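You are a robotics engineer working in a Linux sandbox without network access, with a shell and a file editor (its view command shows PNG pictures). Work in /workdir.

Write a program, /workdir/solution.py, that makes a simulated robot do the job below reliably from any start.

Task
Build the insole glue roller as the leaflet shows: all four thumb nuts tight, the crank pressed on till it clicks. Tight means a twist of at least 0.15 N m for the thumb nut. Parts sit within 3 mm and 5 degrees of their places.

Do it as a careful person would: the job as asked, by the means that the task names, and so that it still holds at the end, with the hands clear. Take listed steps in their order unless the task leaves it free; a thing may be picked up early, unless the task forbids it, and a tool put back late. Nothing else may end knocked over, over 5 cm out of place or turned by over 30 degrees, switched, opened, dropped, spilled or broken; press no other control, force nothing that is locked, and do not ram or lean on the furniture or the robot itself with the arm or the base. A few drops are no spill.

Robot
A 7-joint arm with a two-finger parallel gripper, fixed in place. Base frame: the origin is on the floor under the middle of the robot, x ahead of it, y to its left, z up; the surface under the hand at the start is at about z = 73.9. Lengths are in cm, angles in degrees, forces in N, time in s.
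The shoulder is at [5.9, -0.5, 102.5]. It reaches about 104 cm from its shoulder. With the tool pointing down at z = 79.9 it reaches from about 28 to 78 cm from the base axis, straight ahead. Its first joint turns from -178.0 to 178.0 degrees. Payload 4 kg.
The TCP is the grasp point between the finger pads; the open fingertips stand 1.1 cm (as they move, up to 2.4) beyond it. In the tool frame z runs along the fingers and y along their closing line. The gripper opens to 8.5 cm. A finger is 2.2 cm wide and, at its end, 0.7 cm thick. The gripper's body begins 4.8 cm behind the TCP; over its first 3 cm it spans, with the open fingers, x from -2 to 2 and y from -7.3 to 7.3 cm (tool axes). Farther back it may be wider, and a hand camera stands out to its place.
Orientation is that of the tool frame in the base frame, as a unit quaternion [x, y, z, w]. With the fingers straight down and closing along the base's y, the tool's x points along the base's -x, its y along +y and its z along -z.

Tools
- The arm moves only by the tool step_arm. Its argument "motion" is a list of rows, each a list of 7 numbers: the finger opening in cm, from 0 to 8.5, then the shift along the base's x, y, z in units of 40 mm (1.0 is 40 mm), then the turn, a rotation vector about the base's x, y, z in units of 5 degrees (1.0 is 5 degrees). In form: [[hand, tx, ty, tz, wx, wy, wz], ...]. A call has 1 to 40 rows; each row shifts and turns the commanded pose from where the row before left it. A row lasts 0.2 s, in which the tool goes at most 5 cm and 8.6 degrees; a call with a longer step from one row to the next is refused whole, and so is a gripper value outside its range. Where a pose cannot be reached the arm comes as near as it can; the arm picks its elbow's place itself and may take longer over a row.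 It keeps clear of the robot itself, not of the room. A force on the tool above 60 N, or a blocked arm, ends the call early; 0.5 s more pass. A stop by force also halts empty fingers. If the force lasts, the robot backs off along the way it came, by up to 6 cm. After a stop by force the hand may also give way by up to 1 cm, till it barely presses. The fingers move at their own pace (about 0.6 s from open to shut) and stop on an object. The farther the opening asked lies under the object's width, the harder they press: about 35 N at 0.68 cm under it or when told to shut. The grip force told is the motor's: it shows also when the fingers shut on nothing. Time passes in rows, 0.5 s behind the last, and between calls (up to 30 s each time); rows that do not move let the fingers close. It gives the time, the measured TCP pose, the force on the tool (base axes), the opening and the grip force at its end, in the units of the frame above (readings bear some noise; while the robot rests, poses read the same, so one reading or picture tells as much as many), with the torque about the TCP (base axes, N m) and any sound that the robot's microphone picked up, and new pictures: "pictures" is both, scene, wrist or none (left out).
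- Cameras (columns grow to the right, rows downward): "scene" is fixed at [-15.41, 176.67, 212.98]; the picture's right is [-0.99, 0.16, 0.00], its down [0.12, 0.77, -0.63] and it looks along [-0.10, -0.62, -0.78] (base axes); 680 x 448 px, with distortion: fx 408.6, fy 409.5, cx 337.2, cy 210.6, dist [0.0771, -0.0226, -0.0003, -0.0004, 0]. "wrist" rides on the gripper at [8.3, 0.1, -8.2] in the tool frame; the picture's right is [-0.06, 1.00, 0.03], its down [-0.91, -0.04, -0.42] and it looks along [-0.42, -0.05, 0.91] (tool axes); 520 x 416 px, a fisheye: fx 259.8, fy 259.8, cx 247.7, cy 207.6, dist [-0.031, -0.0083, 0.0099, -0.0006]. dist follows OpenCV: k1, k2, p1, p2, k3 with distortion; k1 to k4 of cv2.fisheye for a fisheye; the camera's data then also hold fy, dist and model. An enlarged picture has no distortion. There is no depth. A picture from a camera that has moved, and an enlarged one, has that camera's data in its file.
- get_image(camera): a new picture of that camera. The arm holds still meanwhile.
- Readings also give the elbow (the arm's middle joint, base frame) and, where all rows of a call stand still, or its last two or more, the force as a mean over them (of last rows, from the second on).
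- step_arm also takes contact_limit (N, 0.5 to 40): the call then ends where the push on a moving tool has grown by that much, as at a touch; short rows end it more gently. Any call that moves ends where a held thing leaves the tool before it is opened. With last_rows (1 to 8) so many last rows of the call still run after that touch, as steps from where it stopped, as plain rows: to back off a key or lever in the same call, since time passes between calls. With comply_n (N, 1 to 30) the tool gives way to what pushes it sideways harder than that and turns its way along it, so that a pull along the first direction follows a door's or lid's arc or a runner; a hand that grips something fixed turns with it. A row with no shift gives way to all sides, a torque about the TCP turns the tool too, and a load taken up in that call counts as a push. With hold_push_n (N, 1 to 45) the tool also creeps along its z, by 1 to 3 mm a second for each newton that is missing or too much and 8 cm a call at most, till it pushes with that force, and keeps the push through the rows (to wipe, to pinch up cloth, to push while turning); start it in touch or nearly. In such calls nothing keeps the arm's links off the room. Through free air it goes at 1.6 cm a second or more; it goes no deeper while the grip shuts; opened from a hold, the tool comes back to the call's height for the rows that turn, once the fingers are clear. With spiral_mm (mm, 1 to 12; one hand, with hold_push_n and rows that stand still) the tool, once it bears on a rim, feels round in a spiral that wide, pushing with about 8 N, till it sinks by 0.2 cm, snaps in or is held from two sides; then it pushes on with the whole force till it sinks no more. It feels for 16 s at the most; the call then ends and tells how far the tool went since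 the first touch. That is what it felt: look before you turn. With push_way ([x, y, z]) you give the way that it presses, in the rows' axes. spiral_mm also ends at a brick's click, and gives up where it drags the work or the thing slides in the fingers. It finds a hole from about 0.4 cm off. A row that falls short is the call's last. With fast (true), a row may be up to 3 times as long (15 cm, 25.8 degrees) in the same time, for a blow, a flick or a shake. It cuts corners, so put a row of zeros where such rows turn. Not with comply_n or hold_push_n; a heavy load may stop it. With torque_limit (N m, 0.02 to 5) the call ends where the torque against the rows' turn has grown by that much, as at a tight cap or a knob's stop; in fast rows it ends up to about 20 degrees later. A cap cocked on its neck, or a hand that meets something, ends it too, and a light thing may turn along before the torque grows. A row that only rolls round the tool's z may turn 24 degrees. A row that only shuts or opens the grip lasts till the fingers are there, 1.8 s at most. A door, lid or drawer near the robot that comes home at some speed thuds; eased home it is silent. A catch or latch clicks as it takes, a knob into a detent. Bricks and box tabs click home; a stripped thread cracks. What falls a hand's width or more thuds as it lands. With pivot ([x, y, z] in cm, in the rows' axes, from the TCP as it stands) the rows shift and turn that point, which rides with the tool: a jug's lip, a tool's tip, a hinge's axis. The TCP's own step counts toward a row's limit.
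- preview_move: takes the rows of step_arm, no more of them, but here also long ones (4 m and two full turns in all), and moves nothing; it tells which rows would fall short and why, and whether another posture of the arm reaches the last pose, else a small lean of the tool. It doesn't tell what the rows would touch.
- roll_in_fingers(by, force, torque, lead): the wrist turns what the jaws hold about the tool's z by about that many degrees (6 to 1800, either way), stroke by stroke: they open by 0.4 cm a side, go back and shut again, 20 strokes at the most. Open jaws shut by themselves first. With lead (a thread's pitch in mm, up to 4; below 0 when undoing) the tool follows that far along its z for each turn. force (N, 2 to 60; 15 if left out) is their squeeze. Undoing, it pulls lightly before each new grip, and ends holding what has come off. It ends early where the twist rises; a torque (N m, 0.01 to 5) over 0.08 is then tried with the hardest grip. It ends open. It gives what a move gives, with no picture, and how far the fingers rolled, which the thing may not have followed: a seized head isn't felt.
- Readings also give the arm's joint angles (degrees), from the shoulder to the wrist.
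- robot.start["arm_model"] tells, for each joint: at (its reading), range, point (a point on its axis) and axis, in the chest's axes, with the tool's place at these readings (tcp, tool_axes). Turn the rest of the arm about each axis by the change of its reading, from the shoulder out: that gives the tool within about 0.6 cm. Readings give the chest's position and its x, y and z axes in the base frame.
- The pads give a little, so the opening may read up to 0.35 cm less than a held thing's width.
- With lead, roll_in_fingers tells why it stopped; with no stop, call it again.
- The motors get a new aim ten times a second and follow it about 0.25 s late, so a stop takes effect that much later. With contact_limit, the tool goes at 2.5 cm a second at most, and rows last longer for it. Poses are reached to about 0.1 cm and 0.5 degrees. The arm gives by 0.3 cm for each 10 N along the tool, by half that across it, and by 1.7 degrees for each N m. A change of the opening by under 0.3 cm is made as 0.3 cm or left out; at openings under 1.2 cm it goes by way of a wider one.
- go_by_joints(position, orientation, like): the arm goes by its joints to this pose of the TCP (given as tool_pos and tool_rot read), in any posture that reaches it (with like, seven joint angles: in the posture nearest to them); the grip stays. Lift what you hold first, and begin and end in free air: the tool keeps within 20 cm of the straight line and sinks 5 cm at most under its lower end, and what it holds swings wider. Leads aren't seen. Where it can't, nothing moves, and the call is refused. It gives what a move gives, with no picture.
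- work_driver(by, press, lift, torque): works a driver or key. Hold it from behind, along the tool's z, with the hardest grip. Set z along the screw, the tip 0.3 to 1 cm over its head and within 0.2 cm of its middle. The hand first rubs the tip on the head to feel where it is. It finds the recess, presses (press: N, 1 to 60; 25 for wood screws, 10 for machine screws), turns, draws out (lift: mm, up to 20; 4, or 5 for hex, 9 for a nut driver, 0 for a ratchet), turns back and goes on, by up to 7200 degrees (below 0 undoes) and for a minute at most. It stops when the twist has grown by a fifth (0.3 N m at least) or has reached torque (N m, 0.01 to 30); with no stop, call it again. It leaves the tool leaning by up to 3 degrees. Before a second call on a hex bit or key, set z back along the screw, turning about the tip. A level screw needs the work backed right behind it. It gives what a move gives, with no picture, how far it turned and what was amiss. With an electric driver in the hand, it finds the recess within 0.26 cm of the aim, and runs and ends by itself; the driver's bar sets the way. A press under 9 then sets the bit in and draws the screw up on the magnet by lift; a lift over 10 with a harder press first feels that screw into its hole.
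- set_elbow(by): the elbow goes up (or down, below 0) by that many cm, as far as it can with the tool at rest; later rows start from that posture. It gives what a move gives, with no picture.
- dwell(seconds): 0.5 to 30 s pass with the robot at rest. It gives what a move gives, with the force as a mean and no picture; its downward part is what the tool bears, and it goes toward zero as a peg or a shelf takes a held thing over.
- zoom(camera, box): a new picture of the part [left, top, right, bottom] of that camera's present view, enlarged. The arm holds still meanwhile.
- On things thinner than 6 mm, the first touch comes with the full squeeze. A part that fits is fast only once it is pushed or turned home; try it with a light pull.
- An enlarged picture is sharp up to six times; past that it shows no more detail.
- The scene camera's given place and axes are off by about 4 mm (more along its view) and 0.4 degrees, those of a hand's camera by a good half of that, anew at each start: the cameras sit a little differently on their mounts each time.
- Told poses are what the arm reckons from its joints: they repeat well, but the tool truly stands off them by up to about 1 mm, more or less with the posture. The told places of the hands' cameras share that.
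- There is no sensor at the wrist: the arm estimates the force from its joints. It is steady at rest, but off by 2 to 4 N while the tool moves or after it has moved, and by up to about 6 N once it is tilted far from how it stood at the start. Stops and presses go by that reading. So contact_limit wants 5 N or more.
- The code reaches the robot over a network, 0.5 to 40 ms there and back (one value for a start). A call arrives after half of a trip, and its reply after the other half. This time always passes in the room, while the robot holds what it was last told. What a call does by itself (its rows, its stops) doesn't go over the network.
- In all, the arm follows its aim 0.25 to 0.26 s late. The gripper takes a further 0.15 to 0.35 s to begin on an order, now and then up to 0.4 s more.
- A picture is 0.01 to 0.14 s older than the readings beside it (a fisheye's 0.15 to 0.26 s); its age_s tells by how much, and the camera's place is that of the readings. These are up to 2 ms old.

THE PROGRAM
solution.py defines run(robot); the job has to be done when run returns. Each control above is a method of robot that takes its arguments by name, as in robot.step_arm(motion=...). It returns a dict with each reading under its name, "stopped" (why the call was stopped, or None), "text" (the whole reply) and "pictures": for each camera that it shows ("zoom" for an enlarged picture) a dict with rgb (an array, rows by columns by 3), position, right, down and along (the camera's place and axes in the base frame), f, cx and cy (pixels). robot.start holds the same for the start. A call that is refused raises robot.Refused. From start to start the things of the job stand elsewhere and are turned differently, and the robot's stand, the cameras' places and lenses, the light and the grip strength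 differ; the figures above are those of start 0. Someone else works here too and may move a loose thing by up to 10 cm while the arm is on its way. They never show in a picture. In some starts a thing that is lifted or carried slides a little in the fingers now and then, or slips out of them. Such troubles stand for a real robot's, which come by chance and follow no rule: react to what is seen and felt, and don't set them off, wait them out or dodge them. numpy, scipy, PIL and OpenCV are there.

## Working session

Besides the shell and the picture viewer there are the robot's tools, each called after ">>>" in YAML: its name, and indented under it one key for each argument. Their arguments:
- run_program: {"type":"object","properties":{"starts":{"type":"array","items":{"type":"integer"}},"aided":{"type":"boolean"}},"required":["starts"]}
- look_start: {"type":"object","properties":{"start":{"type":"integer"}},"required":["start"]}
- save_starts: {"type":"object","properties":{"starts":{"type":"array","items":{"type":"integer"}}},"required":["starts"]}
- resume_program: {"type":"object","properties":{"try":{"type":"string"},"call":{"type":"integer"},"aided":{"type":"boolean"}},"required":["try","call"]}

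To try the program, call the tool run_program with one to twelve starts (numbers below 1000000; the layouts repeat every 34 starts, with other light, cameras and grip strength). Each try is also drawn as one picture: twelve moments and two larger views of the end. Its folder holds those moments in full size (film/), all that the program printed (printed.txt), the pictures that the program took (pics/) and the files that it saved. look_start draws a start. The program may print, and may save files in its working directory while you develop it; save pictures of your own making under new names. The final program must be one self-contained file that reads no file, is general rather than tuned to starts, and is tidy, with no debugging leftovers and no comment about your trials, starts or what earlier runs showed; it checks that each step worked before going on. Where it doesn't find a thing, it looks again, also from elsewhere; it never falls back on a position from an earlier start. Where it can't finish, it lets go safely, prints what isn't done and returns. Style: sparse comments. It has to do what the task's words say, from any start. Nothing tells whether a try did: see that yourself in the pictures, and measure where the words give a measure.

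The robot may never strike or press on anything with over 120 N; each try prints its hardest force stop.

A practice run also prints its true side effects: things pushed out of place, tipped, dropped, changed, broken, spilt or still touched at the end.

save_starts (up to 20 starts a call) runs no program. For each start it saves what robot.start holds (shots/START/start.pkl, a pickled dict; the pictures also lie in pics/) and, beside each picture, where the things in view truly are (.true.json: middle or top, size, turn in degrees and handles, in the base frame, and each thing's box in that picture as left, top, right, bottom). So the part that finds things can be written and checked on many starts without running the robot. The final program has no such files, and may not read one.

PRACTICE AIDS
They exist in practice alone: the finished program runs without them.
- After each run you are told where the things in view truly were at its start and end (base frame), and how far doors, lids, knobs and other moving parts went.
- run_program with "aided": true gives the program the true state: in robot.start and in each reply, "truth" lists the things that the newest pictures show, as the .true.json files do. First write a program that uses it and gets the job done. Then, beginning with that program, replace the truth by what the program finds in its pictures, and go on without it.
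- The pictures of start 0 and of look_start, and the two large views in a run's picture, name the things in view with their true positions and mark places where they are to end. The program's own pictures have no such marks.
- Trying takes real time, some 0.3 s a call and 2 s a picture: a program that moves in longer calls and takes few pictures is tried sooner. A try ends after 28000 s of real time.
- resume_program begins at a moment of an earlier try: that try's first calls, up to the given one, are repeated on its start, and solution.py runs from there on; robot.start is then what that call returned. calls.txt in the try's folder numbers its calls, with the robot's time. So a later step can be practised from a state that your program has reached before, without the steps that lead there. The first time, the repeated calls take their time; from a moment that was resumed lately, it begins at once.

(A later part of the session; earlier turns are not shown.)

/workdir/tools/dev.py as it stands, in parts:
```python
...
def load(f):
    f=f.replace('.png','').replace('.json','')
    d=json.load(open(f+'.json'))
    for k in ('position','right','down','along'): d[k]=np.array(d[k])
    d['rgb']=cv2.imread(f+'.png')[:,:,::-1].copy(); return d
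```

View /workdir/tmp/a.png

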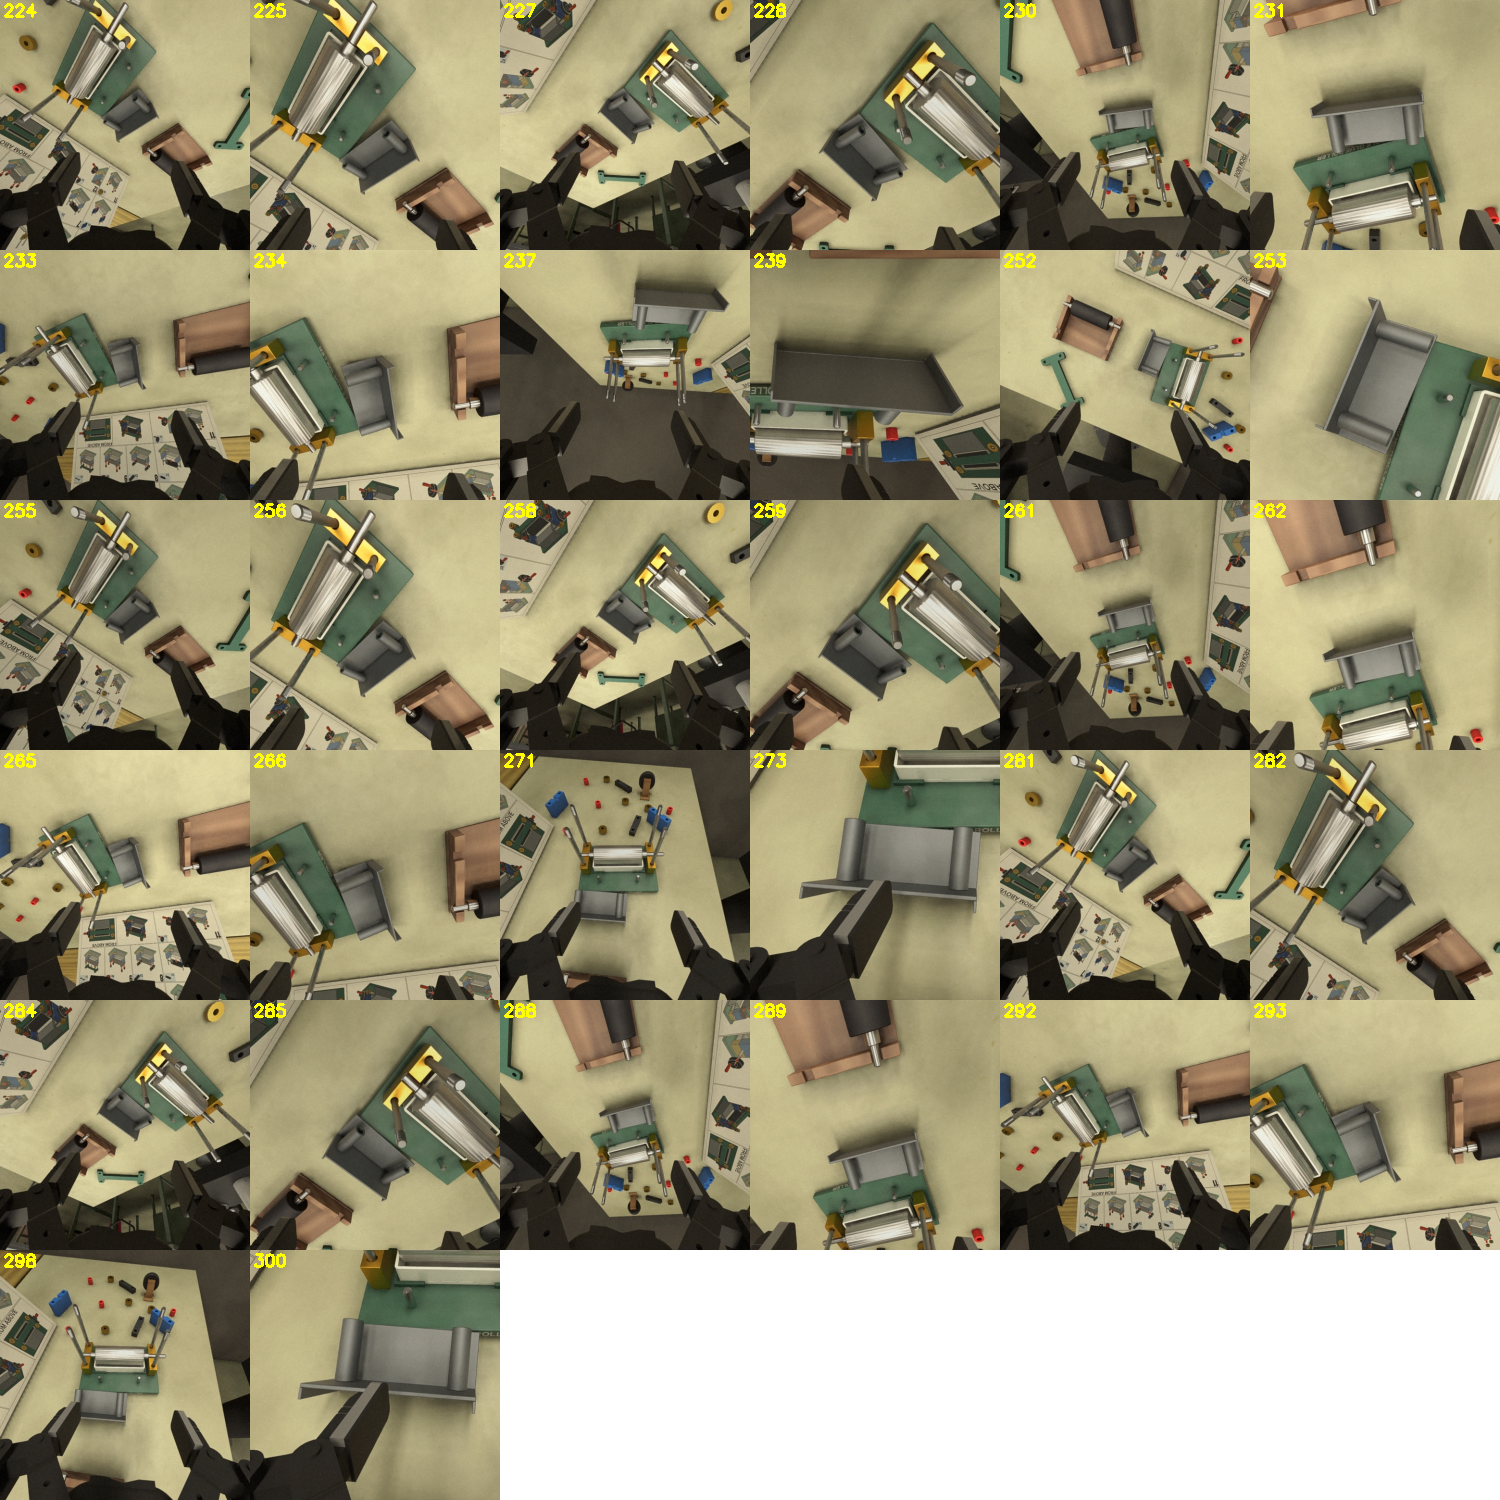

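```bash
cd /workdir; grep -A3 -E "feed plate (direct|RELAY).* w 0\.(18|26)" runs/*/log.txt | cut -c1-190 | head -120
```

```text
runs/024_start510/log.txt:[298] feed plate direct cost 6.97 0.9 0.62 w 0.18 tilt 8.0 8.0 drop 0
runs/024_start510/log.txt-[307]   inhand [-0.02 -0.01  0.03] [ 0.24  0.25 -0.06] [0.85 0.74] 0.18 36.9
runs/024_start510/log.txt-[309]   inhand [-0.28  0.12  1.34] [ 0.9  -6.5  -0.24] [0.33 0.46] 0.22 36.8
runs/024_start510/log.txt-[309]   SLID [-0.04 -0.    1.52] -6.5
--
runs/024_start547/log.txt:[237] feed plate RELAY cost 10.4 1.61 2.21 w 0.18 tilt 5.56 60.0 drop 0
runs/024_start547/log.txt-[246]   inhand [ 0.02 -0.    0.16] [-0.59 -0.11  0.13] [0.72 0.87] 0.19 24.1
runs/024_start547/log.txt-[248]   inhand [-1.6  -0.03  1.63] [ 1.49  8.51 -0.1 ] [0.24 0.45] 0.24 24.3
runs/024_start547/log.txt-[253] feed plate direct cost 0.0 0.16 1.52 w 5.28 tilt 0.0 0.0 drop 0.3
--
runs/024_start654/log.txt:[242] feed plate RELAY cost 9.4 1.48 1.05 w 0.18 tilt 34.41 30.0 drop 0
runs/024_start654/log.txt-[251]   inhand [ 0.16  0.11 -0.02] [-0.63 -1.17  0.12] [0.88 0.89] 0.2 35.0
runs/024_start654/log.txt-[253]   inhand [-1.05  0.09  1.7 ] [-2.55 -5.46  0.81] [0.48 0.7 ] 0.24 35.1
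runs/024_start654/log.txt-[253]   SLID [-0.97 -0.01  1.82] -4.29
--
runs/024_start654/log.txt:[283] feed plate RELAY cost 9.9 1.01 1.65 w 0.18 tilt 20.42 45.0 drop 0
runs/024_start654/log.txt-[292]   inhand [0.07 0.04 0.05] [ 0.04  0.55 -0.02] [0.99 0.92] 0.2 35.0
runs/024_start654/log.txt-[295]   inhand [-0.9   0.05  1.37] [ 0.61 -1.76 -0.19] [0.54 0.78] 0.24 35.1
runs/024_start654/log.txt-[295]   SLID [-0.97 -0.    1.24] -0.0
--
runs/024_start767/log.txt:[140] feed plate RELAY cost 10.9 9.71 0.56 w 0.18 tilt 11.21 15.0 drop 0
runs/024_start767/log.txt-[152]   inhand [-0.52 -0.12  0.6 ] [-0.25 -7.8  -0.3 ] [0.95 0.93] 0.22 31.3
runs/024_start767/log.txt-[154]   inhand [-0.25 -0.06  0.56] [-0.27 -0.75 -0.15] [1.01 0.91] 0.22 30.7
runs/024_start767/log.txt-[154]   SLID [ 0.23  0.   -0.1 ] -0.0
runs/024_start767/log.txt:[159] feed plate RELAY cost 9.4 2.35 1.05 w 0.18 tilt 60.0 30.0 drop 0
runs/024_start767/log.txt-[166]   identify [-13.35  61.46] [('feed plate', 0.66)]  2.67
runs/024_start767/log.txt-[179]   examined feed plate [-13.12  60.83  76.17] 4 [-13.37  61.22  75.06] 63.01 0.78
runs/024_start767/log.txt-[180]   TRUTH (array([-13.3,  61.2,  75.1]), -120.0, 65) cpu 4.34
runs/024_start767/log.txt:[180] feed plate RELAY cost 6.7 2.36 0.32 w 0.18 tilt 63.01 0.0 drop 0
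runs/024_start767/log.txt-[189]   inhand [ 0.09 -0.27 -0.04] [ 0.8   0.91 -0.1 ] [0.89 0.72] 0.22 31.3
runs/024_start767/log.txt-[192]   inhand [-0.07 -0.21  0.95] [ 3.15  1.56 -0.71] [0.34 0.68] 0.25 30.6
runs/024_start767/log.txt-[192]   SLID [-0.07 -0.    0.87] 0.0
--
runs/025_start1120/log.txt:[280] feed plate RELAY cost 9.7 2.46 2.39 w 0.18 tilt 30.0 60.0 drop 0
runs/025_start1120/log.txt-[283]   identify [49.78  8.46] [('thumb nut', 0.98)]  0.61
runs/025_start1120/log.txt:[283] feed plate RELAY cost 9.7 2.57 2.14 w 0.18 tilt 30.0 60.0 drop 0
runs/025_start1120/log.txt-[292]   inhand [-0.09 -0.04  0.07] [ 1.19  0.3  -0.2 ] [0.51 0.45] 0.2 37.8
runs/025_start1120/log.txt-[294]   inhand [-0.53  0.06  0.28] [-1.14 -3.82  0.22] [0.73 0.85] 0.2 38.2
runs/025_start1120/log.txt-[294]   SLID [-0.24 -0.    0.28] -3.82
--
runs/025_start1247/log.txt:[355] feed plate RELAY cost 6.7 2.5 0.05 w 0.18 tilt 61.73 0.0 drop 0
runs/025_start1247/log.txt-[364]   inhand [ 0.01 -0.17 -0.17] [-0.34  2.54  0.02] [0.81 0.86] 0.18 34.5
runs/025_start1247/log.txt-[366]   inhand [-0.73  0.02 -1.26] [  0.03 -21.81   0.02] [0.22 0.23] 0.22 34.1
runs/025_start1247/log.txt-[371] feed plate direct cost 0.0 0.18 1.73 w 5.28 tilt 0.0 0.0 drop 0.3
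--
runs/026_start1285/log.txt:[600] feed plate RELAY cost 9.4 1.65 1.14 w 0.18 tilt 35.85 30.0 drop 0
runs/026_start1285/log.txt-[609]   inhand [-0.02  0.03 -0.09] [-0.11  0.21  0.04] [0.91 0.83] 0.2 37.6
runs/026_start1285/log.txt-[612]   inhand [-0.64  0.01  1.05] [-1.46  0.57  0.11] [0.66 0.91] 0.23 38.1
runs/026_start1285/log.txt-[612]   SLID [-0.59  0.    1.09] 0.0
--
runs/026_start2040/log.txt:[234] feed plate RELAY cost 10.4 0.54 2.44 w 0.18 tilt 4.92 60.0 drop 0
runs/026_start2040/log.txt-[243]   inhand [-0.03 -0.12 -0.02] [-1.08  0.29  0.11] [0.63 0.51] 0.2 33.9
runs/026_start2040/log.txt-[245]   inhand [ 0.24 -0.22 -0.19] [-0.12 -0.02 -0.33] [0.63 0.59] 0.2 33.8
runs/026_start2040/log.txt-[245]   SLID [0.19 0.   0.02] -0.0
--
runs/026_start2079/log.txt:[296] feed plate RELAY cost 10.7 0.39 0.02 w 0.18 tilt 0.0 0.0 drop 0
runs/026_start2079/log.txt-[307]   inhand [0.02 0.02 0.07] [-0.52 -0.83 -0.24] [0.93 0.87] 0.2 25.9
runs/026_start2079/log.txt-[309]   inhand [-0.04 -0.01  0.1 ] [-0.35 -0.66 -0.22] [0.95 0.88] 0.2 25.9
runs/026_start2079/log.txt:[314] feed plate RELAY cost 9.7 1.22 2.34 w 0.18 tilt 30.0 60.0 drop 0
runs/026_start2079/log.txt-[323]   inhand [-0.01  0.01  0.04] [ 0.51 -3.39 -0.17] [0.79 0.85] 0.2 26.7
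runs/026_start2079/log.txt-[324] TROUBLE stopped in row 26: the held thing left the tool; the commanded pose is now the measured one
runs/026_start2079/log.txt-[326]   inhand [1.46 0.03 1.37] [ 0.26 19.6   0.02] [0.06 0.09] 0.0 23.4
--
runs/026_start2079/log.txt:[352] feed plate RELAY cost 10.4 2.72 2.25 w 0.18 tilt 4.63 60.0 drop 0
runs/026_start2079/log.txt-[361]   inhand [ 0.21 -0.04  1.48] [-1.25 11.52  0.62] [0.73 0.74] 0.2 26.2
runs/026_start2079/log.txt-[363]   inhand [ 1.09 -0.12  0.58] [-0.1   9.28 -0.08] [0.18 0.23] 0.23 26.1
runs/026_start2079/log.txt-[368] feed plate direct cost 0.0 0.07 1.84 w 5.28 tilt 0.0 0.0 drop 0.3
--
runs/026_start2079/log.txt:[398] feed plate RELAY cost 11.0 1.08 2.49 w 0.26 tilt 30.0 60.0 drop 0
runs/026_start2079/log.txt-[407]   inhand [-0.02 -0.01  0.02] [ 0.16 -0.44 -0.16] [0.98 0.92] 0.27 27.3
runs/026_start2079/log.txt-[409]   inhand [-0.05 -0.02  0.06] [ 0.18 -0.22 -0.35] [0.97 0.91] 0.27 27.5
runs/026_start2079/log.txt-[414] feed plate RELAY cost 2.0 1.48 2.37 w 5.28 tilt 30.0 60.0 drop 0
--
runs/026_start2079/log.txt:[632] feed plate RELAY cost 10.9 1.22 0.74 w 0.18 tilt 22.83 15.0 drop 0
runs/026_start2079/log.txt-[641]   inhand [-1.27  0.04  0.81] [-2.23 11.51 -0.42] [0.42 0.62] 0.2 26.2
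runs/026_start2079/log.txt-[642] TROUBLE stopped in row 8: the held thing left the tool; the commanded pose is now the measured one
runs/026_start2079/log.txt-[644]   inhand [-1.5  -0.02 -1.23] [-0.17 14.9   0.  ] [0.13 0.14] 0.0 25.9
runs/026_start2079/log.txt:[652] feed plate RELAY cost 10.4 1.23 2.21 w 0.18 tilt 30.0 60.0 drop 0
runs/026_start2079/log.txt-[658]   identify [45.98 -7.81] []  1.09
runs/026_start2079/log.txt-[672]   examined feed plate [ 52.38 -12.33  82.56] 4 [48.14 -1.94 78.27] 115.87 0.0
runs/026_start2079/log.txt-[673]   TRUTH (array([46.5, -0.9, 76.7]), 108.0, 88) cpu 4.56
--
runs/026_start2079/log.txt:[720] feed plate RELAY cost 10.9 2.92 0.63 w 0.18 tilt 10.67 15.0 drop 0
runs/026_start2079/log.txt-[731]   inhand [ 0.1  -0.    0.33] [-0.67 -0.3  -0.04] [0.71 0.82] 0.2 26.2
runs/026_start2079/log.txt-[733]   inhand [0.07 0.01 0.4 ] [-0.8  -1.1   0.07] [0.69 0.79] 0.2 26.1
runs/026_start2079/log.txt:[739] feed plate RELAY cost 9.9 1.78 1.75 w 0.18 tilt 45.0 45.0 drop 0
runs/026_start2079/log.txt-[745]   identify [ 45.07 -29.36] [('feed plate', 0.66)]  3.39
runs/026_start2079/log.txt-[757]   examined feed plate [ 44.69 -29.72  76.79] 4 [ 44.89 -29.47  75.77] 65.29 0.65
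runs/026_start2079/log.txt-[758]   TRUTH (array([ 45. , -29.6,  75.7]), 179.0, 65) cpu 3.55
runs/026_start2079/log.txt:[758] feed plate RELAY cost 9.4 1.5 1.05 w 0.18 tilt 35.29 30.0 drop 0
runs/026_start2079/log.txt-[767]   inhand [0.23 0.05 0.23] [-0.36  3.07 -0.06] [0.73 0.8 ] 0.2 26.3
runs/026_start2079/log.txt-[769]   inhand [-0.87  0.06  1.36] [ -1.47 -15.32   0.62] [0.39 0.54] 0.23 25.7
runs/026_start2079/log.txt-[769]   SLID [-0.46  0.    1.7 ] -15.32
--
runs/026_start2155/log.txt:[231] feed plate RELAY cost 6.83 2.4 0.19 w 0.18 tilt 60.17 4.0 drop 0
runs/026_start2155/log.txt-[240]   inhand [ 0.07 -0.21 -0.13] [ 0.26 -0.59  0.13] [0.88 0.81] 0.21 24.6
runs/026_start2155/log.txt-[242]   inhand [-0.28 -0.08  1.59] [ 1.85  0.36 -0.26] [0.24 0.37] 0.24 25.7
runs/026_start2155/log.txt-[247] feed plate direct cost 0.0 0.14 1.59 w 5.28 tilt 0.0 0.0 drop 0.3
--
runs/026_start2193/log.txt:[227] feed plate RELAY cost 10.4 0.5 2.17 w 0.18 tilt 4.12 60.0 drop 0
runs/026_start2193/log.txt-[236]   inhand [-0.04 -0.04 -0.1 ] [-0.94  1.56  0.03] [0.73 0.71] 0.21 32.7
runs/026_start2193/log.txt-[238]   inhand [ 0.41 -0.08  0.26] [ 0.36  1.14 -0.14] [0.39 0.4 ] 0.21 32.9
runs/026_start2193/log.txt-[243] feed plate direct cost 0.0 0.2 1.53 w 5.28 tilt 0.0 0.0 drop 0.3
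--
runs/026_start2230/log.txt:[192] feed plate RELAY cost 9.9 0.29 1.58 w 0.18 tilt 2.62 45.0 drop 0
runs/026_start2230/log.txt-[201]   inhand [-0.14 -0.04  0.03] [ 0.36 -2.46 -0.09] [0.82 0.76] 0.21 29.1
runs/026_start2230/log.txt-[203]   inhand [-0.27  0.04  0.45] [ 0.05 -1.27  0.01] [0.82 0.92] 0.21 29.2
runs/026_start2230/log.txt-[203]   SLID [-0.22  0.    0.45] 0.0
--
runs/026_start2308/log.txt:[301] feed plate RELAY cost 6.97 2.01 0.44 w 0.18 tilt 53.66 8.0 drop 0
runs/026_start2308/log.txt-[310]   inhand [-0.22 -0.02  0.17] [ 0.24 -3.79  0.01] [0.63 0.61] 0.19 26.4
runs/026_start2308/log.txt-[312]   inhand [-0.17 -0.03  0.22] [ 0.74 -4.31 -0.15] [0.15 0.12] 0.25 27.3
runs/026_start2308/log.txt-[318] feed plate direct cost 0.0 0.3 1.6 w 5.28 tilt 0.0 0.0 drop 0.3
--
runs/027_start1247/log.txt:[207] feed plate RELAY cost 10.4 10.86 2.29 w 0.18 tilt 22.43 60.0 drop 0
runs/027_start1247/log.txt-[216]   inhand [-0.02 -0.   -0.01] [ 0.26 -0.   -0.08] [0.81 0.75] 0.18 33.6
runs/027_start1247/log.txt-[217] TROUBLE stopped in row 29: the held thing left the tool; the commanded pose is now the measured one
runs/027_start1247/log.txt-[220]   inhand [ 1.08 -0.04 -1.21] [-0.36 25.92 -0.09] [0.15 0.21] 0.0 32.2
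--
runs/029_start3000/log.txt:[144] feed plate RELAY cost 9.4 0.8 1.08 w 0.18 tilt 17.03 30.0 drop 0
```

```bash
cd /workdir; cat src/50_arm.py; cat tools/devwrap.py; cat tmp/short.py; cat tmp/drop.py
```

```text
# ---------------------------------------------------------------- the arm

class Trouble(Exception):
    """A step did not work out."""


class Stuck(Trouble):
    """There is no next step."""


def lean_and_yaw(pose):
    lean = unit(np.cross(-Z, pose[:3, 2])) * angle(-Z, pose[:3, 2])
    return lean, bearing((turn(-lean) @ pose)[:3, 0])


def eased(steps):
    """Fractions of a move that starts and ends softly and goes no faster than in so many steps."""
    count = int(np.ceil(steps)) + 2
    pace = np.minimum(np.minimum(np.arange(1, count + 1), np.arange(count, 0, -1)), 3)
    return np.cumsum(pace) / pace.sum()


def between(start, goal, fractions):
    way, spin = goal[:3, 3] - start[:3, 3], turn_between(start, goal)
    return [shift(t * way) @ turn(t * spin, start[:3, 3]) @ start for t in fractions]


def line(start, goal, pace):
    """A straight path at up to pace cm a row."""
    steps = max(norm(goal[:3, 3] - start[:3, 3]) / pace, norm(turn_between(start, goal)) / 8)
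    return between(start, goal, eased(steps)) if steps > 1e-3 else [goal]


def camera_pose(data):
    pose = shift(data["position"])
    pose[:3, :3] = Rotation.from_matrix(np.c_[data["right"], data["down"], data["along"]]).as_matrix()
    return pose


class Arm:
    """Moves the hand to absolute poses and takes pictures with its camera."""

    def __init__(self, robot):
        self.robot, self.reading, self.heard = robot, robot.start, ""
        self.aim = self.pose
        self.grip = min(OPEN, self.opening)
        self.lens = robot.start["pictures"]["wrist"]
        self.told_mount = inv(self.pose) @ camera_pose(self.lens)
        self.mount = self.told_mount
        model = robot.start["arm_model"]
        joints = np.array(model["point"])
        self.shoulder = robot.start["chest position"] + np.r_[joints[0, :2], joints[1, 2]]
        self.upper, self.fore, self.hand = norm(np.diff([*joints[1::2], model["tcp"]], axis=0), axis=1)

    @property
    def pose(self):
        pose = shift(self.reading["tool_pos"])
        pose[:3, :3] = Rotation.from_quat(self.reading["tool_rot"]).as_matrix()
        return pose

    @property
    def opening(self):
        return self.reading["opening"]

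    @property
    def force(self):
        return np.array(self.reading["force"])

    @property
    def clicked(self):
        return "snap" in self.heard or "click" in self.heard

    def call(self, control, **arguments):
        reply = getattr(self.robot, control)(**arguments)
        if "tool_pos" in reply:
            self.reading = reply
        self.heard += str(reply.get("heard", ""))
        return reply

    def azimuth(self, point):
        return bearing(point - self.shoulder)

    def wrist(self, pose):
        return apply(pose, -self.hand * Z)

    def reaches(self, pose, spare=0.8):
        out = self.wrist(pose) - self.shoulder
        span = norm(out)
        if not 26 < span < self.upper + self.fore - spare or norm(out[:2]) < 20:
            return False
        bend = np.degrees(np.arccos(min(1, (span ** 2 + self.fore ** 2 - self.upper ** 2) / (2 * span * self.fore))))
        return angle(out, pose[:3, 2]) - 0.7 * bend < 113

    def spare(self, pose):
        """How much farther the wrist could go till the elbow is straight."""
        return self.upper + self.fore - norm(self.wrist(pose) - self.shoulder)

    def leaned(self, pose, pivot=0.0, spare=0.5):
        """The pose, leaned about a point on the tool's axis as far as it takes to bring the wrist in reach."""
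        for _ in range(80):
            if self.spare(pose) > spare:
                break
            out = self.wrist(pose) - self.shoulder
            pose = turn(0.5 * unit(np.cross(pose[:3, 2], out)), apply(pose, pivot * Z)) @ pose
        return pose

    def twist(self, pose):
        """About how far the last joint stands from the middle of its range in this pose."""
        here = self.reading["joint angles"][6] - lean_and_yaw(self.aim)[1] + self.azimuth(self.wrist(self.aim))
        return wrap(here + lean_and_yaw(pose)[1] - self.azimuth(self.wrist(pose)))

    def rows(self, poses):
        return [np.r_[self.grip, (b[:3, 3] - a[:3, 3]) / 4, turn_between(a, b) / 5].tolist()
                for a, b in zip(poses, poses[1:])]

    def can_follow(self, poses):
        few = [self.leaned(pose) for pose in poses[::-1][::len(poses) // 40 + 1][::-1]]
        return "every row is in reach" in self.call("preview_move", motion=self.rows([self.aim] + few))["text"]

    def follow(self, poses, **options):
        """Goes through the poses, one a row. Returns why it stopped early, or None."""
        steps = [self.aim]
        for pose in map(self.leaned, poses):
            count = 1 + int(max(norm(pose[:3, 3] - steps[-1][:3, 3]) / 4.9, norm(turn_between(steps[-1], pose)) / 8.5))
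            steps += between(steps[-1], pose, np.arange(1, count + 1) / count)
        for first in range(0, len(steps) - 1, 40):
            aim = steps[first:first + 41][-1]
            reply = self.call("step_arm", motion=self.rows(steps[first:first + 41]), **options)
            short = "out of reach" in reply["text"] or norm(self.pose[:3, 3] - aim[:3, 3]) > 2 + norm(self.force) / 12
            self.aim = self.pose if reply["stopped"] or short else aim
            if reply["stopped"] or short:
                return reply["stopped"] or "the pose is out of reach"
        return None

    def swing(self, start, goal, pace, laps):
        """A path round the robot that turns the hand the way its last joint allows."""
        ends = []
        for pose in start, goal:
            lean, yaw = lean_and_yaw(pose)
            out = pose[:3, 3] - self.shoulder
            ends.append(np.r_[norm(out[:2]), bearing(out), out[2], yaw, apply(turn(-bearing(out) * Z), lean)])
        a, b = ends
        b[3] += 360 * round(laps + (a[3] + self.twist(goal) - self.twist(start) + b[1] - a[1] - b[3]) / 360)
        length = norm([b[0] - a[0], np.radians(b[1] - a[1]) * max(a[0], b[0]), b[2] - a[2]])
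        spin = abs(b[3] - a[3]) + norm(b[4:] - a[4:]) + abs(b[1] - a[1]) * np.radians(max(norm(a[4:]), norm(b[4:])))
        states = [a + t * (b - a) for t in eased(max(length / pace, spin / 8.3))]
        return [shift(self.shoulder + s[0] * heading(s[1]) + s[2] * Z) @ turn(apply(turn(s[1] * Z), s[4:]))
                @ turn(s[3] * Z) @ DOWN for s in states]

    def go(self, poses, **options):
        stop = self.follow(poses, **options)
        if stop:
            raise Trouble(stop)

    def move(self, goal, pace=3.0, rest=0):
        self.go(line(self.aim, goal, pace) + [goal] * rest)

    def feel(self, path, limit=8):
        """Follows a straight path till it meets something. The force reading drifts, so an early stop is retried."""
        def left(pose):
            return norm(path[-1][:3, 3] - pose[:3, 3])

        stopped_at = np.inf
        while self.follow(path, contact_limit=limit):
            if left(self.pose) < 0.55 or left(self.pose) > stopped_at - 0.3:
                return True
            stopped_at = left(self.pose)
            onward = [pose for pose in path if left(pose) < stopped_at - 0.5]
            path = line(self.aim, onward[0], 0.16) + onward[1:]
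        return False

    def lower(self, goal, via=None, slow=0.5, beyond=0.0, limit=8):
        """Goes down to goal, or a little beyond, the last part slowly. Tells whether it has met something."""
        path = [self.aim] if via is None else line(self.aim, via, 0.5)
        end = shift(-beyond * Z) @ goal
        near = between(end, path[-1], [min(1, (slow + max(beyond, 0)) / (path[-1][2, 3] - end[2, 3]))])[0]
        return self.feel(path + line(path[-1], near, 0.5) + line(near, end, 0.16), limit)

    def touch_height(self):
        """After a stop by contact the hand rests this little above what it has met."""
        return self.call("dwell", seconds=0.5)["tool_pos"][2] - 0.1

    def settle(self):
        """In free air the aim follows the pose reached, so that no drift builds up; a little is only friction."""
        drifted = norm(self.aim[:3, 3] - self.pose[:3, 3]) > 0.25 or norm(turn_between(self.pose, self.aim)) > 1.2
        self.aim = between(self.aim, self.pose, [1 if drifted else 0.3])[0]

    @property
    def contorted(self):
        return abs(self.reading["joint angles"][2]) > 100

    def straighten(self):
        """Takes the same pose in the plain posture, with the elbow up."""
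        like = [self.azimuth(self.wrist(self.pose)), 30, 0, 80, 0, 60, self.twist(self.pose)]
        with suppress(self.robot.Refused):
            self.call("go_by_joints", position=self.reading["tool_pos"], orientation=self.reading["tool_rot"],
                      like=[float(value) for value in like])
            self.aim = self.pose

    def set_grip(self, opening, rows=3):
        self.grip = float(np.clip(opening, 0, OPEN))
        self.follow([self.aim] * rows)

    def grasp(self, opening):
        """Shuts the fingers till they stand still; on a soft part they rebound for a while."""
        for _ in range(5):
            before = self.opening
            self.set_grip(opening, 4)
            if abs(self.opening - before) < 0.07:
                return

    def roll(self, by, torque):
        """Turns a nut between the fingers. Tells whether the twist has risen to torque."""
        reply = self.call("roll_in_fingers", by=by, force=15, torque=torque, lead=float(np.sign(by)) * PITCH_MM)
        self.aim, self.grip = self.pose, min(OPEN, self.opening)
        log('  rolled', reply.get('fingers rolled'), reply.get('strokes'), reply['stopped'], self.opening)
        return "rose to the torque" in (reply["stopped"] or "")

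    def picture(self, data):
        tool = camera_pose(data) @ inv(self.told_mount)
        return Picture(np.asarray(data["rgb"]), tool @ self.mount, data["f"], (data["cx"], data["cy"]),
                       data.get("dist"), [(gripper_shape(round(self.opening, 1)), tool)])

    def enlarge(self, low, high):
        frame = np.clip([low, high], 0, self.lens["rgb"].shape[1::-1]).astype(int).ravel().tolist()
        return self.picture(self.call("zoom", camera="wrist", box=frame)["pictures"]["zoom"])

    def look(self):
        """A wide picture without distortion."""
        centre = np.array([self.lens["cx"], self.lens["cy"]])
        return self.enlarge(centre - 0.66 * self.lens["f"], centre + 0.66 * self.lens["f"])

    def zoom(self, points, border=12):
        """An enlarged picture that holds the points, as far as they are in view."""
        view = self.picture(self.lens)
        view.pose = self.pose @ self.mount
        pixels = np.clip(view.project(points), view.centre - 0.7 * view.f, view.centre + 0.7 * view.f)
        middle, half = (pixels.max(0) + pixels.min(0)) / 2, np.maximum(np.ptp(pixels, axis=0) / 2 + border, 44)
        return self.enlarge(middle - half, middle + half)


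# ---- dev only: logging of calls, pictures and state
import pickle as _pk, time as _tm, os as _os
np.set_printoptions(precision=2,suppress=True,linewidth=200)
cv2.setNumThreads(1)
_LOG=open('log.txt','a',buffering=1); _N=[0]; _PICS={}
def log(*a): print(f'[{_N[0]}]',*[round(float(x),2) if isinstance(x,(float,np.floating)) else x for x in a],file=_LOG)
def d6(a,b): return np.r_[(inv(a)@b)[:3,3],turn_between(np.eye(4),inv(a)@b)]
_call=Arm.call
def _c(self,control,**k):
    r=_call(self,control,**k); _N[0]+=1
    if control=='zoom':
        p=self.picture(r['pictures']['zoom']); _pk.dump((_N[0],p.pose,p.f,p.centre,self.opening,p.blockers[0][1]),open('pics.pkl','ab'))
    extra=[l for l in r['text'].split('\n') if l.split(':')[0] not in ('time_s','tool_pos','tool_rot','force','torque','opening','gripper_force','joint angles','elbow','chest position','chest axes',"joints allow a turn about the tool's z of")]
    if control!='zoom': print(_N[0],control,len(k.get('motion',())),{a:b for a,b in k.items() if a!='motion'},r.get('time_s'),r.get('tool_pos'),r.get('force'),r.get('torque'),r.get('opening'),r.get('gripper_force'),r.get('joint angles'),' | '.join(extra)[:400],file=open('trace.txt','a'))
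    return r
Arm.call=_c
def snap(s,name='state'):
    b=s.bench
    _pk.dump(dict(n=_N[0],table=b.table,things=[(t.kind.name,t.pose,t.score) for t in b.things],built=[(k.name,[i for i,x in enumerate(k.seats) if x is seat][0]) for k,seat in b.built],leaflet=[(2*sh.high[0],p) for sh,p in b.leaflet],cells=b.cells.astype(np.int16),occupied=b.occupied.corners,origin=s.origin,explored=b.explored.corners,mount=s.arm.mount,told=s.arm.told_mount,lens={k:v for k,v in s.arm.lens.items() if k!='rgb'},shoulder=s.arm.shoulder,links=(s.arm.upper,s.arm.fore,s.arm.hand),aim=s.arm.aim,armgrip=s.arm.grip,load=s.load and s.load.name,grip=s.grip and tuple(s.grip),seen=s.seen,reading={k:v for k,v in s.arm.reading.items() if k not in('pictures','truth')}),open(name+'.pkl','ab'))
_id=Bench.identify
def _i(self,picture,near,fallen):
    t=_tm.time(); old=list(self.things); _id(self,picture,near,fallen); log('  identify',near[:2],[(x.kind.name,round(float(x.score),2)) for x in self.things if x not in old],'dropped' if any(x not in self.things for x in old) else '',_tm.time()-t)
Bench.identify=_i
def restore(s,f,n=None):
    sts=[]
    with open(f,'rb') as h:
        with suppress(EOFError):
            while True: sts.append(_pk.load(h))
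    st=[x for x in sts if n is None or x['n']==n][-1]; KN={k.name:k for k in KINDS+(stand,)}; b=s.bench; _N[0]=st['n']
    b.table=st['table']; b.things=[Thing(KN[n],p,st["table"],c,True) for n,p,c in st['things']]; b.built=[(KN[n],KN[n].seats[i]) for n,i in st['built']]; b.leaflet=[(leaflet_shape(w),p) for w,p in st['leaflet']]; b.cells=st['cells'].astype(float); b.explored.add(st.get('explored',np.vstack([circle(0*Z,30),b.ground]+[circle(t.centre,7) for t in b.things]))); b.occupied.add(st.get('occupied',np.vstack([circle(t.centre,1) for t in b.things])))
    a=s.arm; a.mount=st['mount']; a.aim=st['aim']; a.grip=st['armgrip']; s.load=KN.get(st['load']); s.grip=st['grip'] and Grip(*st['grip']); a.reading=st['reading']; s.seen=st.get('seen'); s.origin=st.get('origin')
class Resumed:
    def __init__(self,robot,run): self._r=robot; self.start=_pk.load(open(f'/workdir/runs/{run}/start.pkl','rb')); keep_start(self)
    def __getattr__(self,k): return getattr(self._r,k)
def keep_start(robot): _pk.dump(dict(robot.start),open('start.pkl','wb'))
_bi=Builder.build_in
def _b(self,kind):
    snap(self); log('SNAP',self.arm.reading['time_s']); _bi(self,kind)
Builder.build_in=_b
_run=run
def resume(robot,r,n):
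    s=Builder(Resumed(robot,r)); restore(s,f'/workdir/runs/{r}/state.pkl',n); return s
def tr(a,name):
    r=a.robot.get_image(camera='wrist'); _N[0]+=1
    return [(t['centre'],t.get('yaw'),t['tilt']) for t in r['truth'] if name in t['name']]
def run(robot): keep_start(robot); _run(robot)
class _Done(Exception): pass
_roll=Arm.roll; _tighten=Builder.tighten
def _r(self,by,torque): _roll(self,40,torque); raise _Done
def _tg(self,seat):
    try: _tighten(self,seat)
    except _Done: self.let_go(0.2)
Arm.roll=_r; Builder.tighten=_tg
import re as _re
_S=int(_re.search(r'start(\d+)',_os.getcwd()).group(1)) if 'start' in _os.getcwd() else 0
_rng=np.random.default_rng(_S+SEED)
_tv=Scout.travel; _last=[None]; _cnt=Counter()
def _t(self,goal,height=OVER_POSTS):
    a=self.arm
    if self.load and _last[0] is not self.seen:
        _last[0]=self.seen; key=(self.load.name,len(self.bench.built))
        if not _cnt[key] and _rng.random()<P.get(self.load.name.split()[0],P['*']):
            _cnt[key]+=1
            path=self.route(self.raised(goal,height)); n=int(2+_rng.random()*(len(path)-3)*FRAC)
            a.go(path[:n]); harsh=_rng.random()<HARSH and not self.load.rolls
            if harsh:
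                p=turn(_rng.uniform(35,60)*heading(a.azimuth(a.aim[:3,3])+_rng.choice([0,180])+_rng.uniform(-25,25)),a.aim[:3,3])@a.aim
                h=apply(a.aim,self.outline())[:,2].min()-self.bench.table
                with suppress(Trouble): _tv(self,p,max(h,8))
                a.grip=OPEN; a.follow([a.aim]*5)
            else:
                a.grip=min(OPEN,self.grip.width+1.5); a.follow((path[n:]+[path[-1]]*5)[:5])
            log('DROPPED',self.load.name,'harsh' if harsh else '',a.aim[:3,3]-self.bench.table*Z,'on base' if self.bench.on_base(a.aim[:3,3]) else '')
            raise Trouble('injected drop')
        _cnt[key]+=1
    _tv(self,goal,height)
Scout.travel=_t
def truth_near(s,kind,at):
    t=sorted(tr(s.arm,kind.name),key=lambda t:norm(np.array(t[0])-at))[:1]
    return t and (np.array(t[0][0]),t[0][1],t[0][2])
_ex=Scout.examine
def _e(self,kind,near):
    snap(self,'exam'); t=_tm.process_time(); ok=_ex(self,kind,near); tt=truth_near(self,kind,near); log('  TRUTH',tt,'cpu',_tm.process_time()-t)
    _pk.dump((_N[0],kind.name,near,tt),open('examtruth.pkl','ab'))
    return ok
Scout.examine=_e
```

```bash
cd /workdir; python - <<'E'
import json,glob,cv2,numpy as np
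fs=[]
for f in sorted(glob.glob('/workdir/runs/036_start5032/pics/*.json')):
    n=int(f.split('/')[-1][:3])
    if n>=300:
        d=json.load(open(f))
        if d['position'][2]<101:
            fs.append(f[:-4]+'png'); print(n, *[[round(x,1) for x in d[k]] for k in('position','along')], end=' | ')
s=300;cols=5
out=np.full((-(-len(fs)//cols)*s,cols*s,3),255,np.uint8)
for i,f in enumerate(fs):
    im=cv2.imread(f); k=s/max(im.shape[:2]); im=cv2.resize(im,None,fx=k,fy=k,interpolation=cv2.INTER_AREA)[:s,:s].copy()
    cv2.putText(im,f.split('/')[-1][:3],(3,16),0,0.55,(0,255,255),2)
    out[i//cols*s:i//cols*s+im.shape[0],i%cols*s:i%cols*s+im.shape[1]]=im
cv2.imwrite('/workdir/tmp/a.png',out)
E
ls runs/036_start5032/pics/*.png | sed 's/.*\///;s/_.*//' | awk '$1>=300' | tr '\n' ' '
```

```text
300 [54.6, 13.3, 95.1] [0.0, -0.4, -0.9] | 332 [54.0, 12.4, 95.0] [0.0, -0.5, -0.9] | 369 [53.8, 12.6, 94.8] [0.1, -0.5, -0.9] | 406 [54.3, 12.9, 94.9] [0.1, -0.5, -0.9] | 439 [53.8, 20.4, 97.2] [0.0, -0.7, -0.7] | 441 [53.8, 20.3, 87.7] [0.0, -0.7, -0.7] | 478 [54.9, 6.2, 94.5] [0.0, -0.0, -1.0] | 512 [53.9, 20.3, 97.1] [0.0, -0.8, -0.7] | 514 [53.9, 20.2, 87.6] [0.0, -0.8, -0.7] | 300 311 312 315 316 318 319 321 322 325 326 330 332 340 343 345 348 350 352 353 355 356 358 359 362 363 367 369 377 380 382 384 387 389 390 392 393 395 396 399 400 404 406 414 417 419 421 423 426 427 429 430 432 433 436 437 439 441 450 453 455 457 459 461 462 464 465 467 468 472 473 476 478 487 490 492 494 496 498 499 501 502 504 505 508 509 512 514 522 525 527 529 531 533 534 536 537 539 540 543 544 
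```

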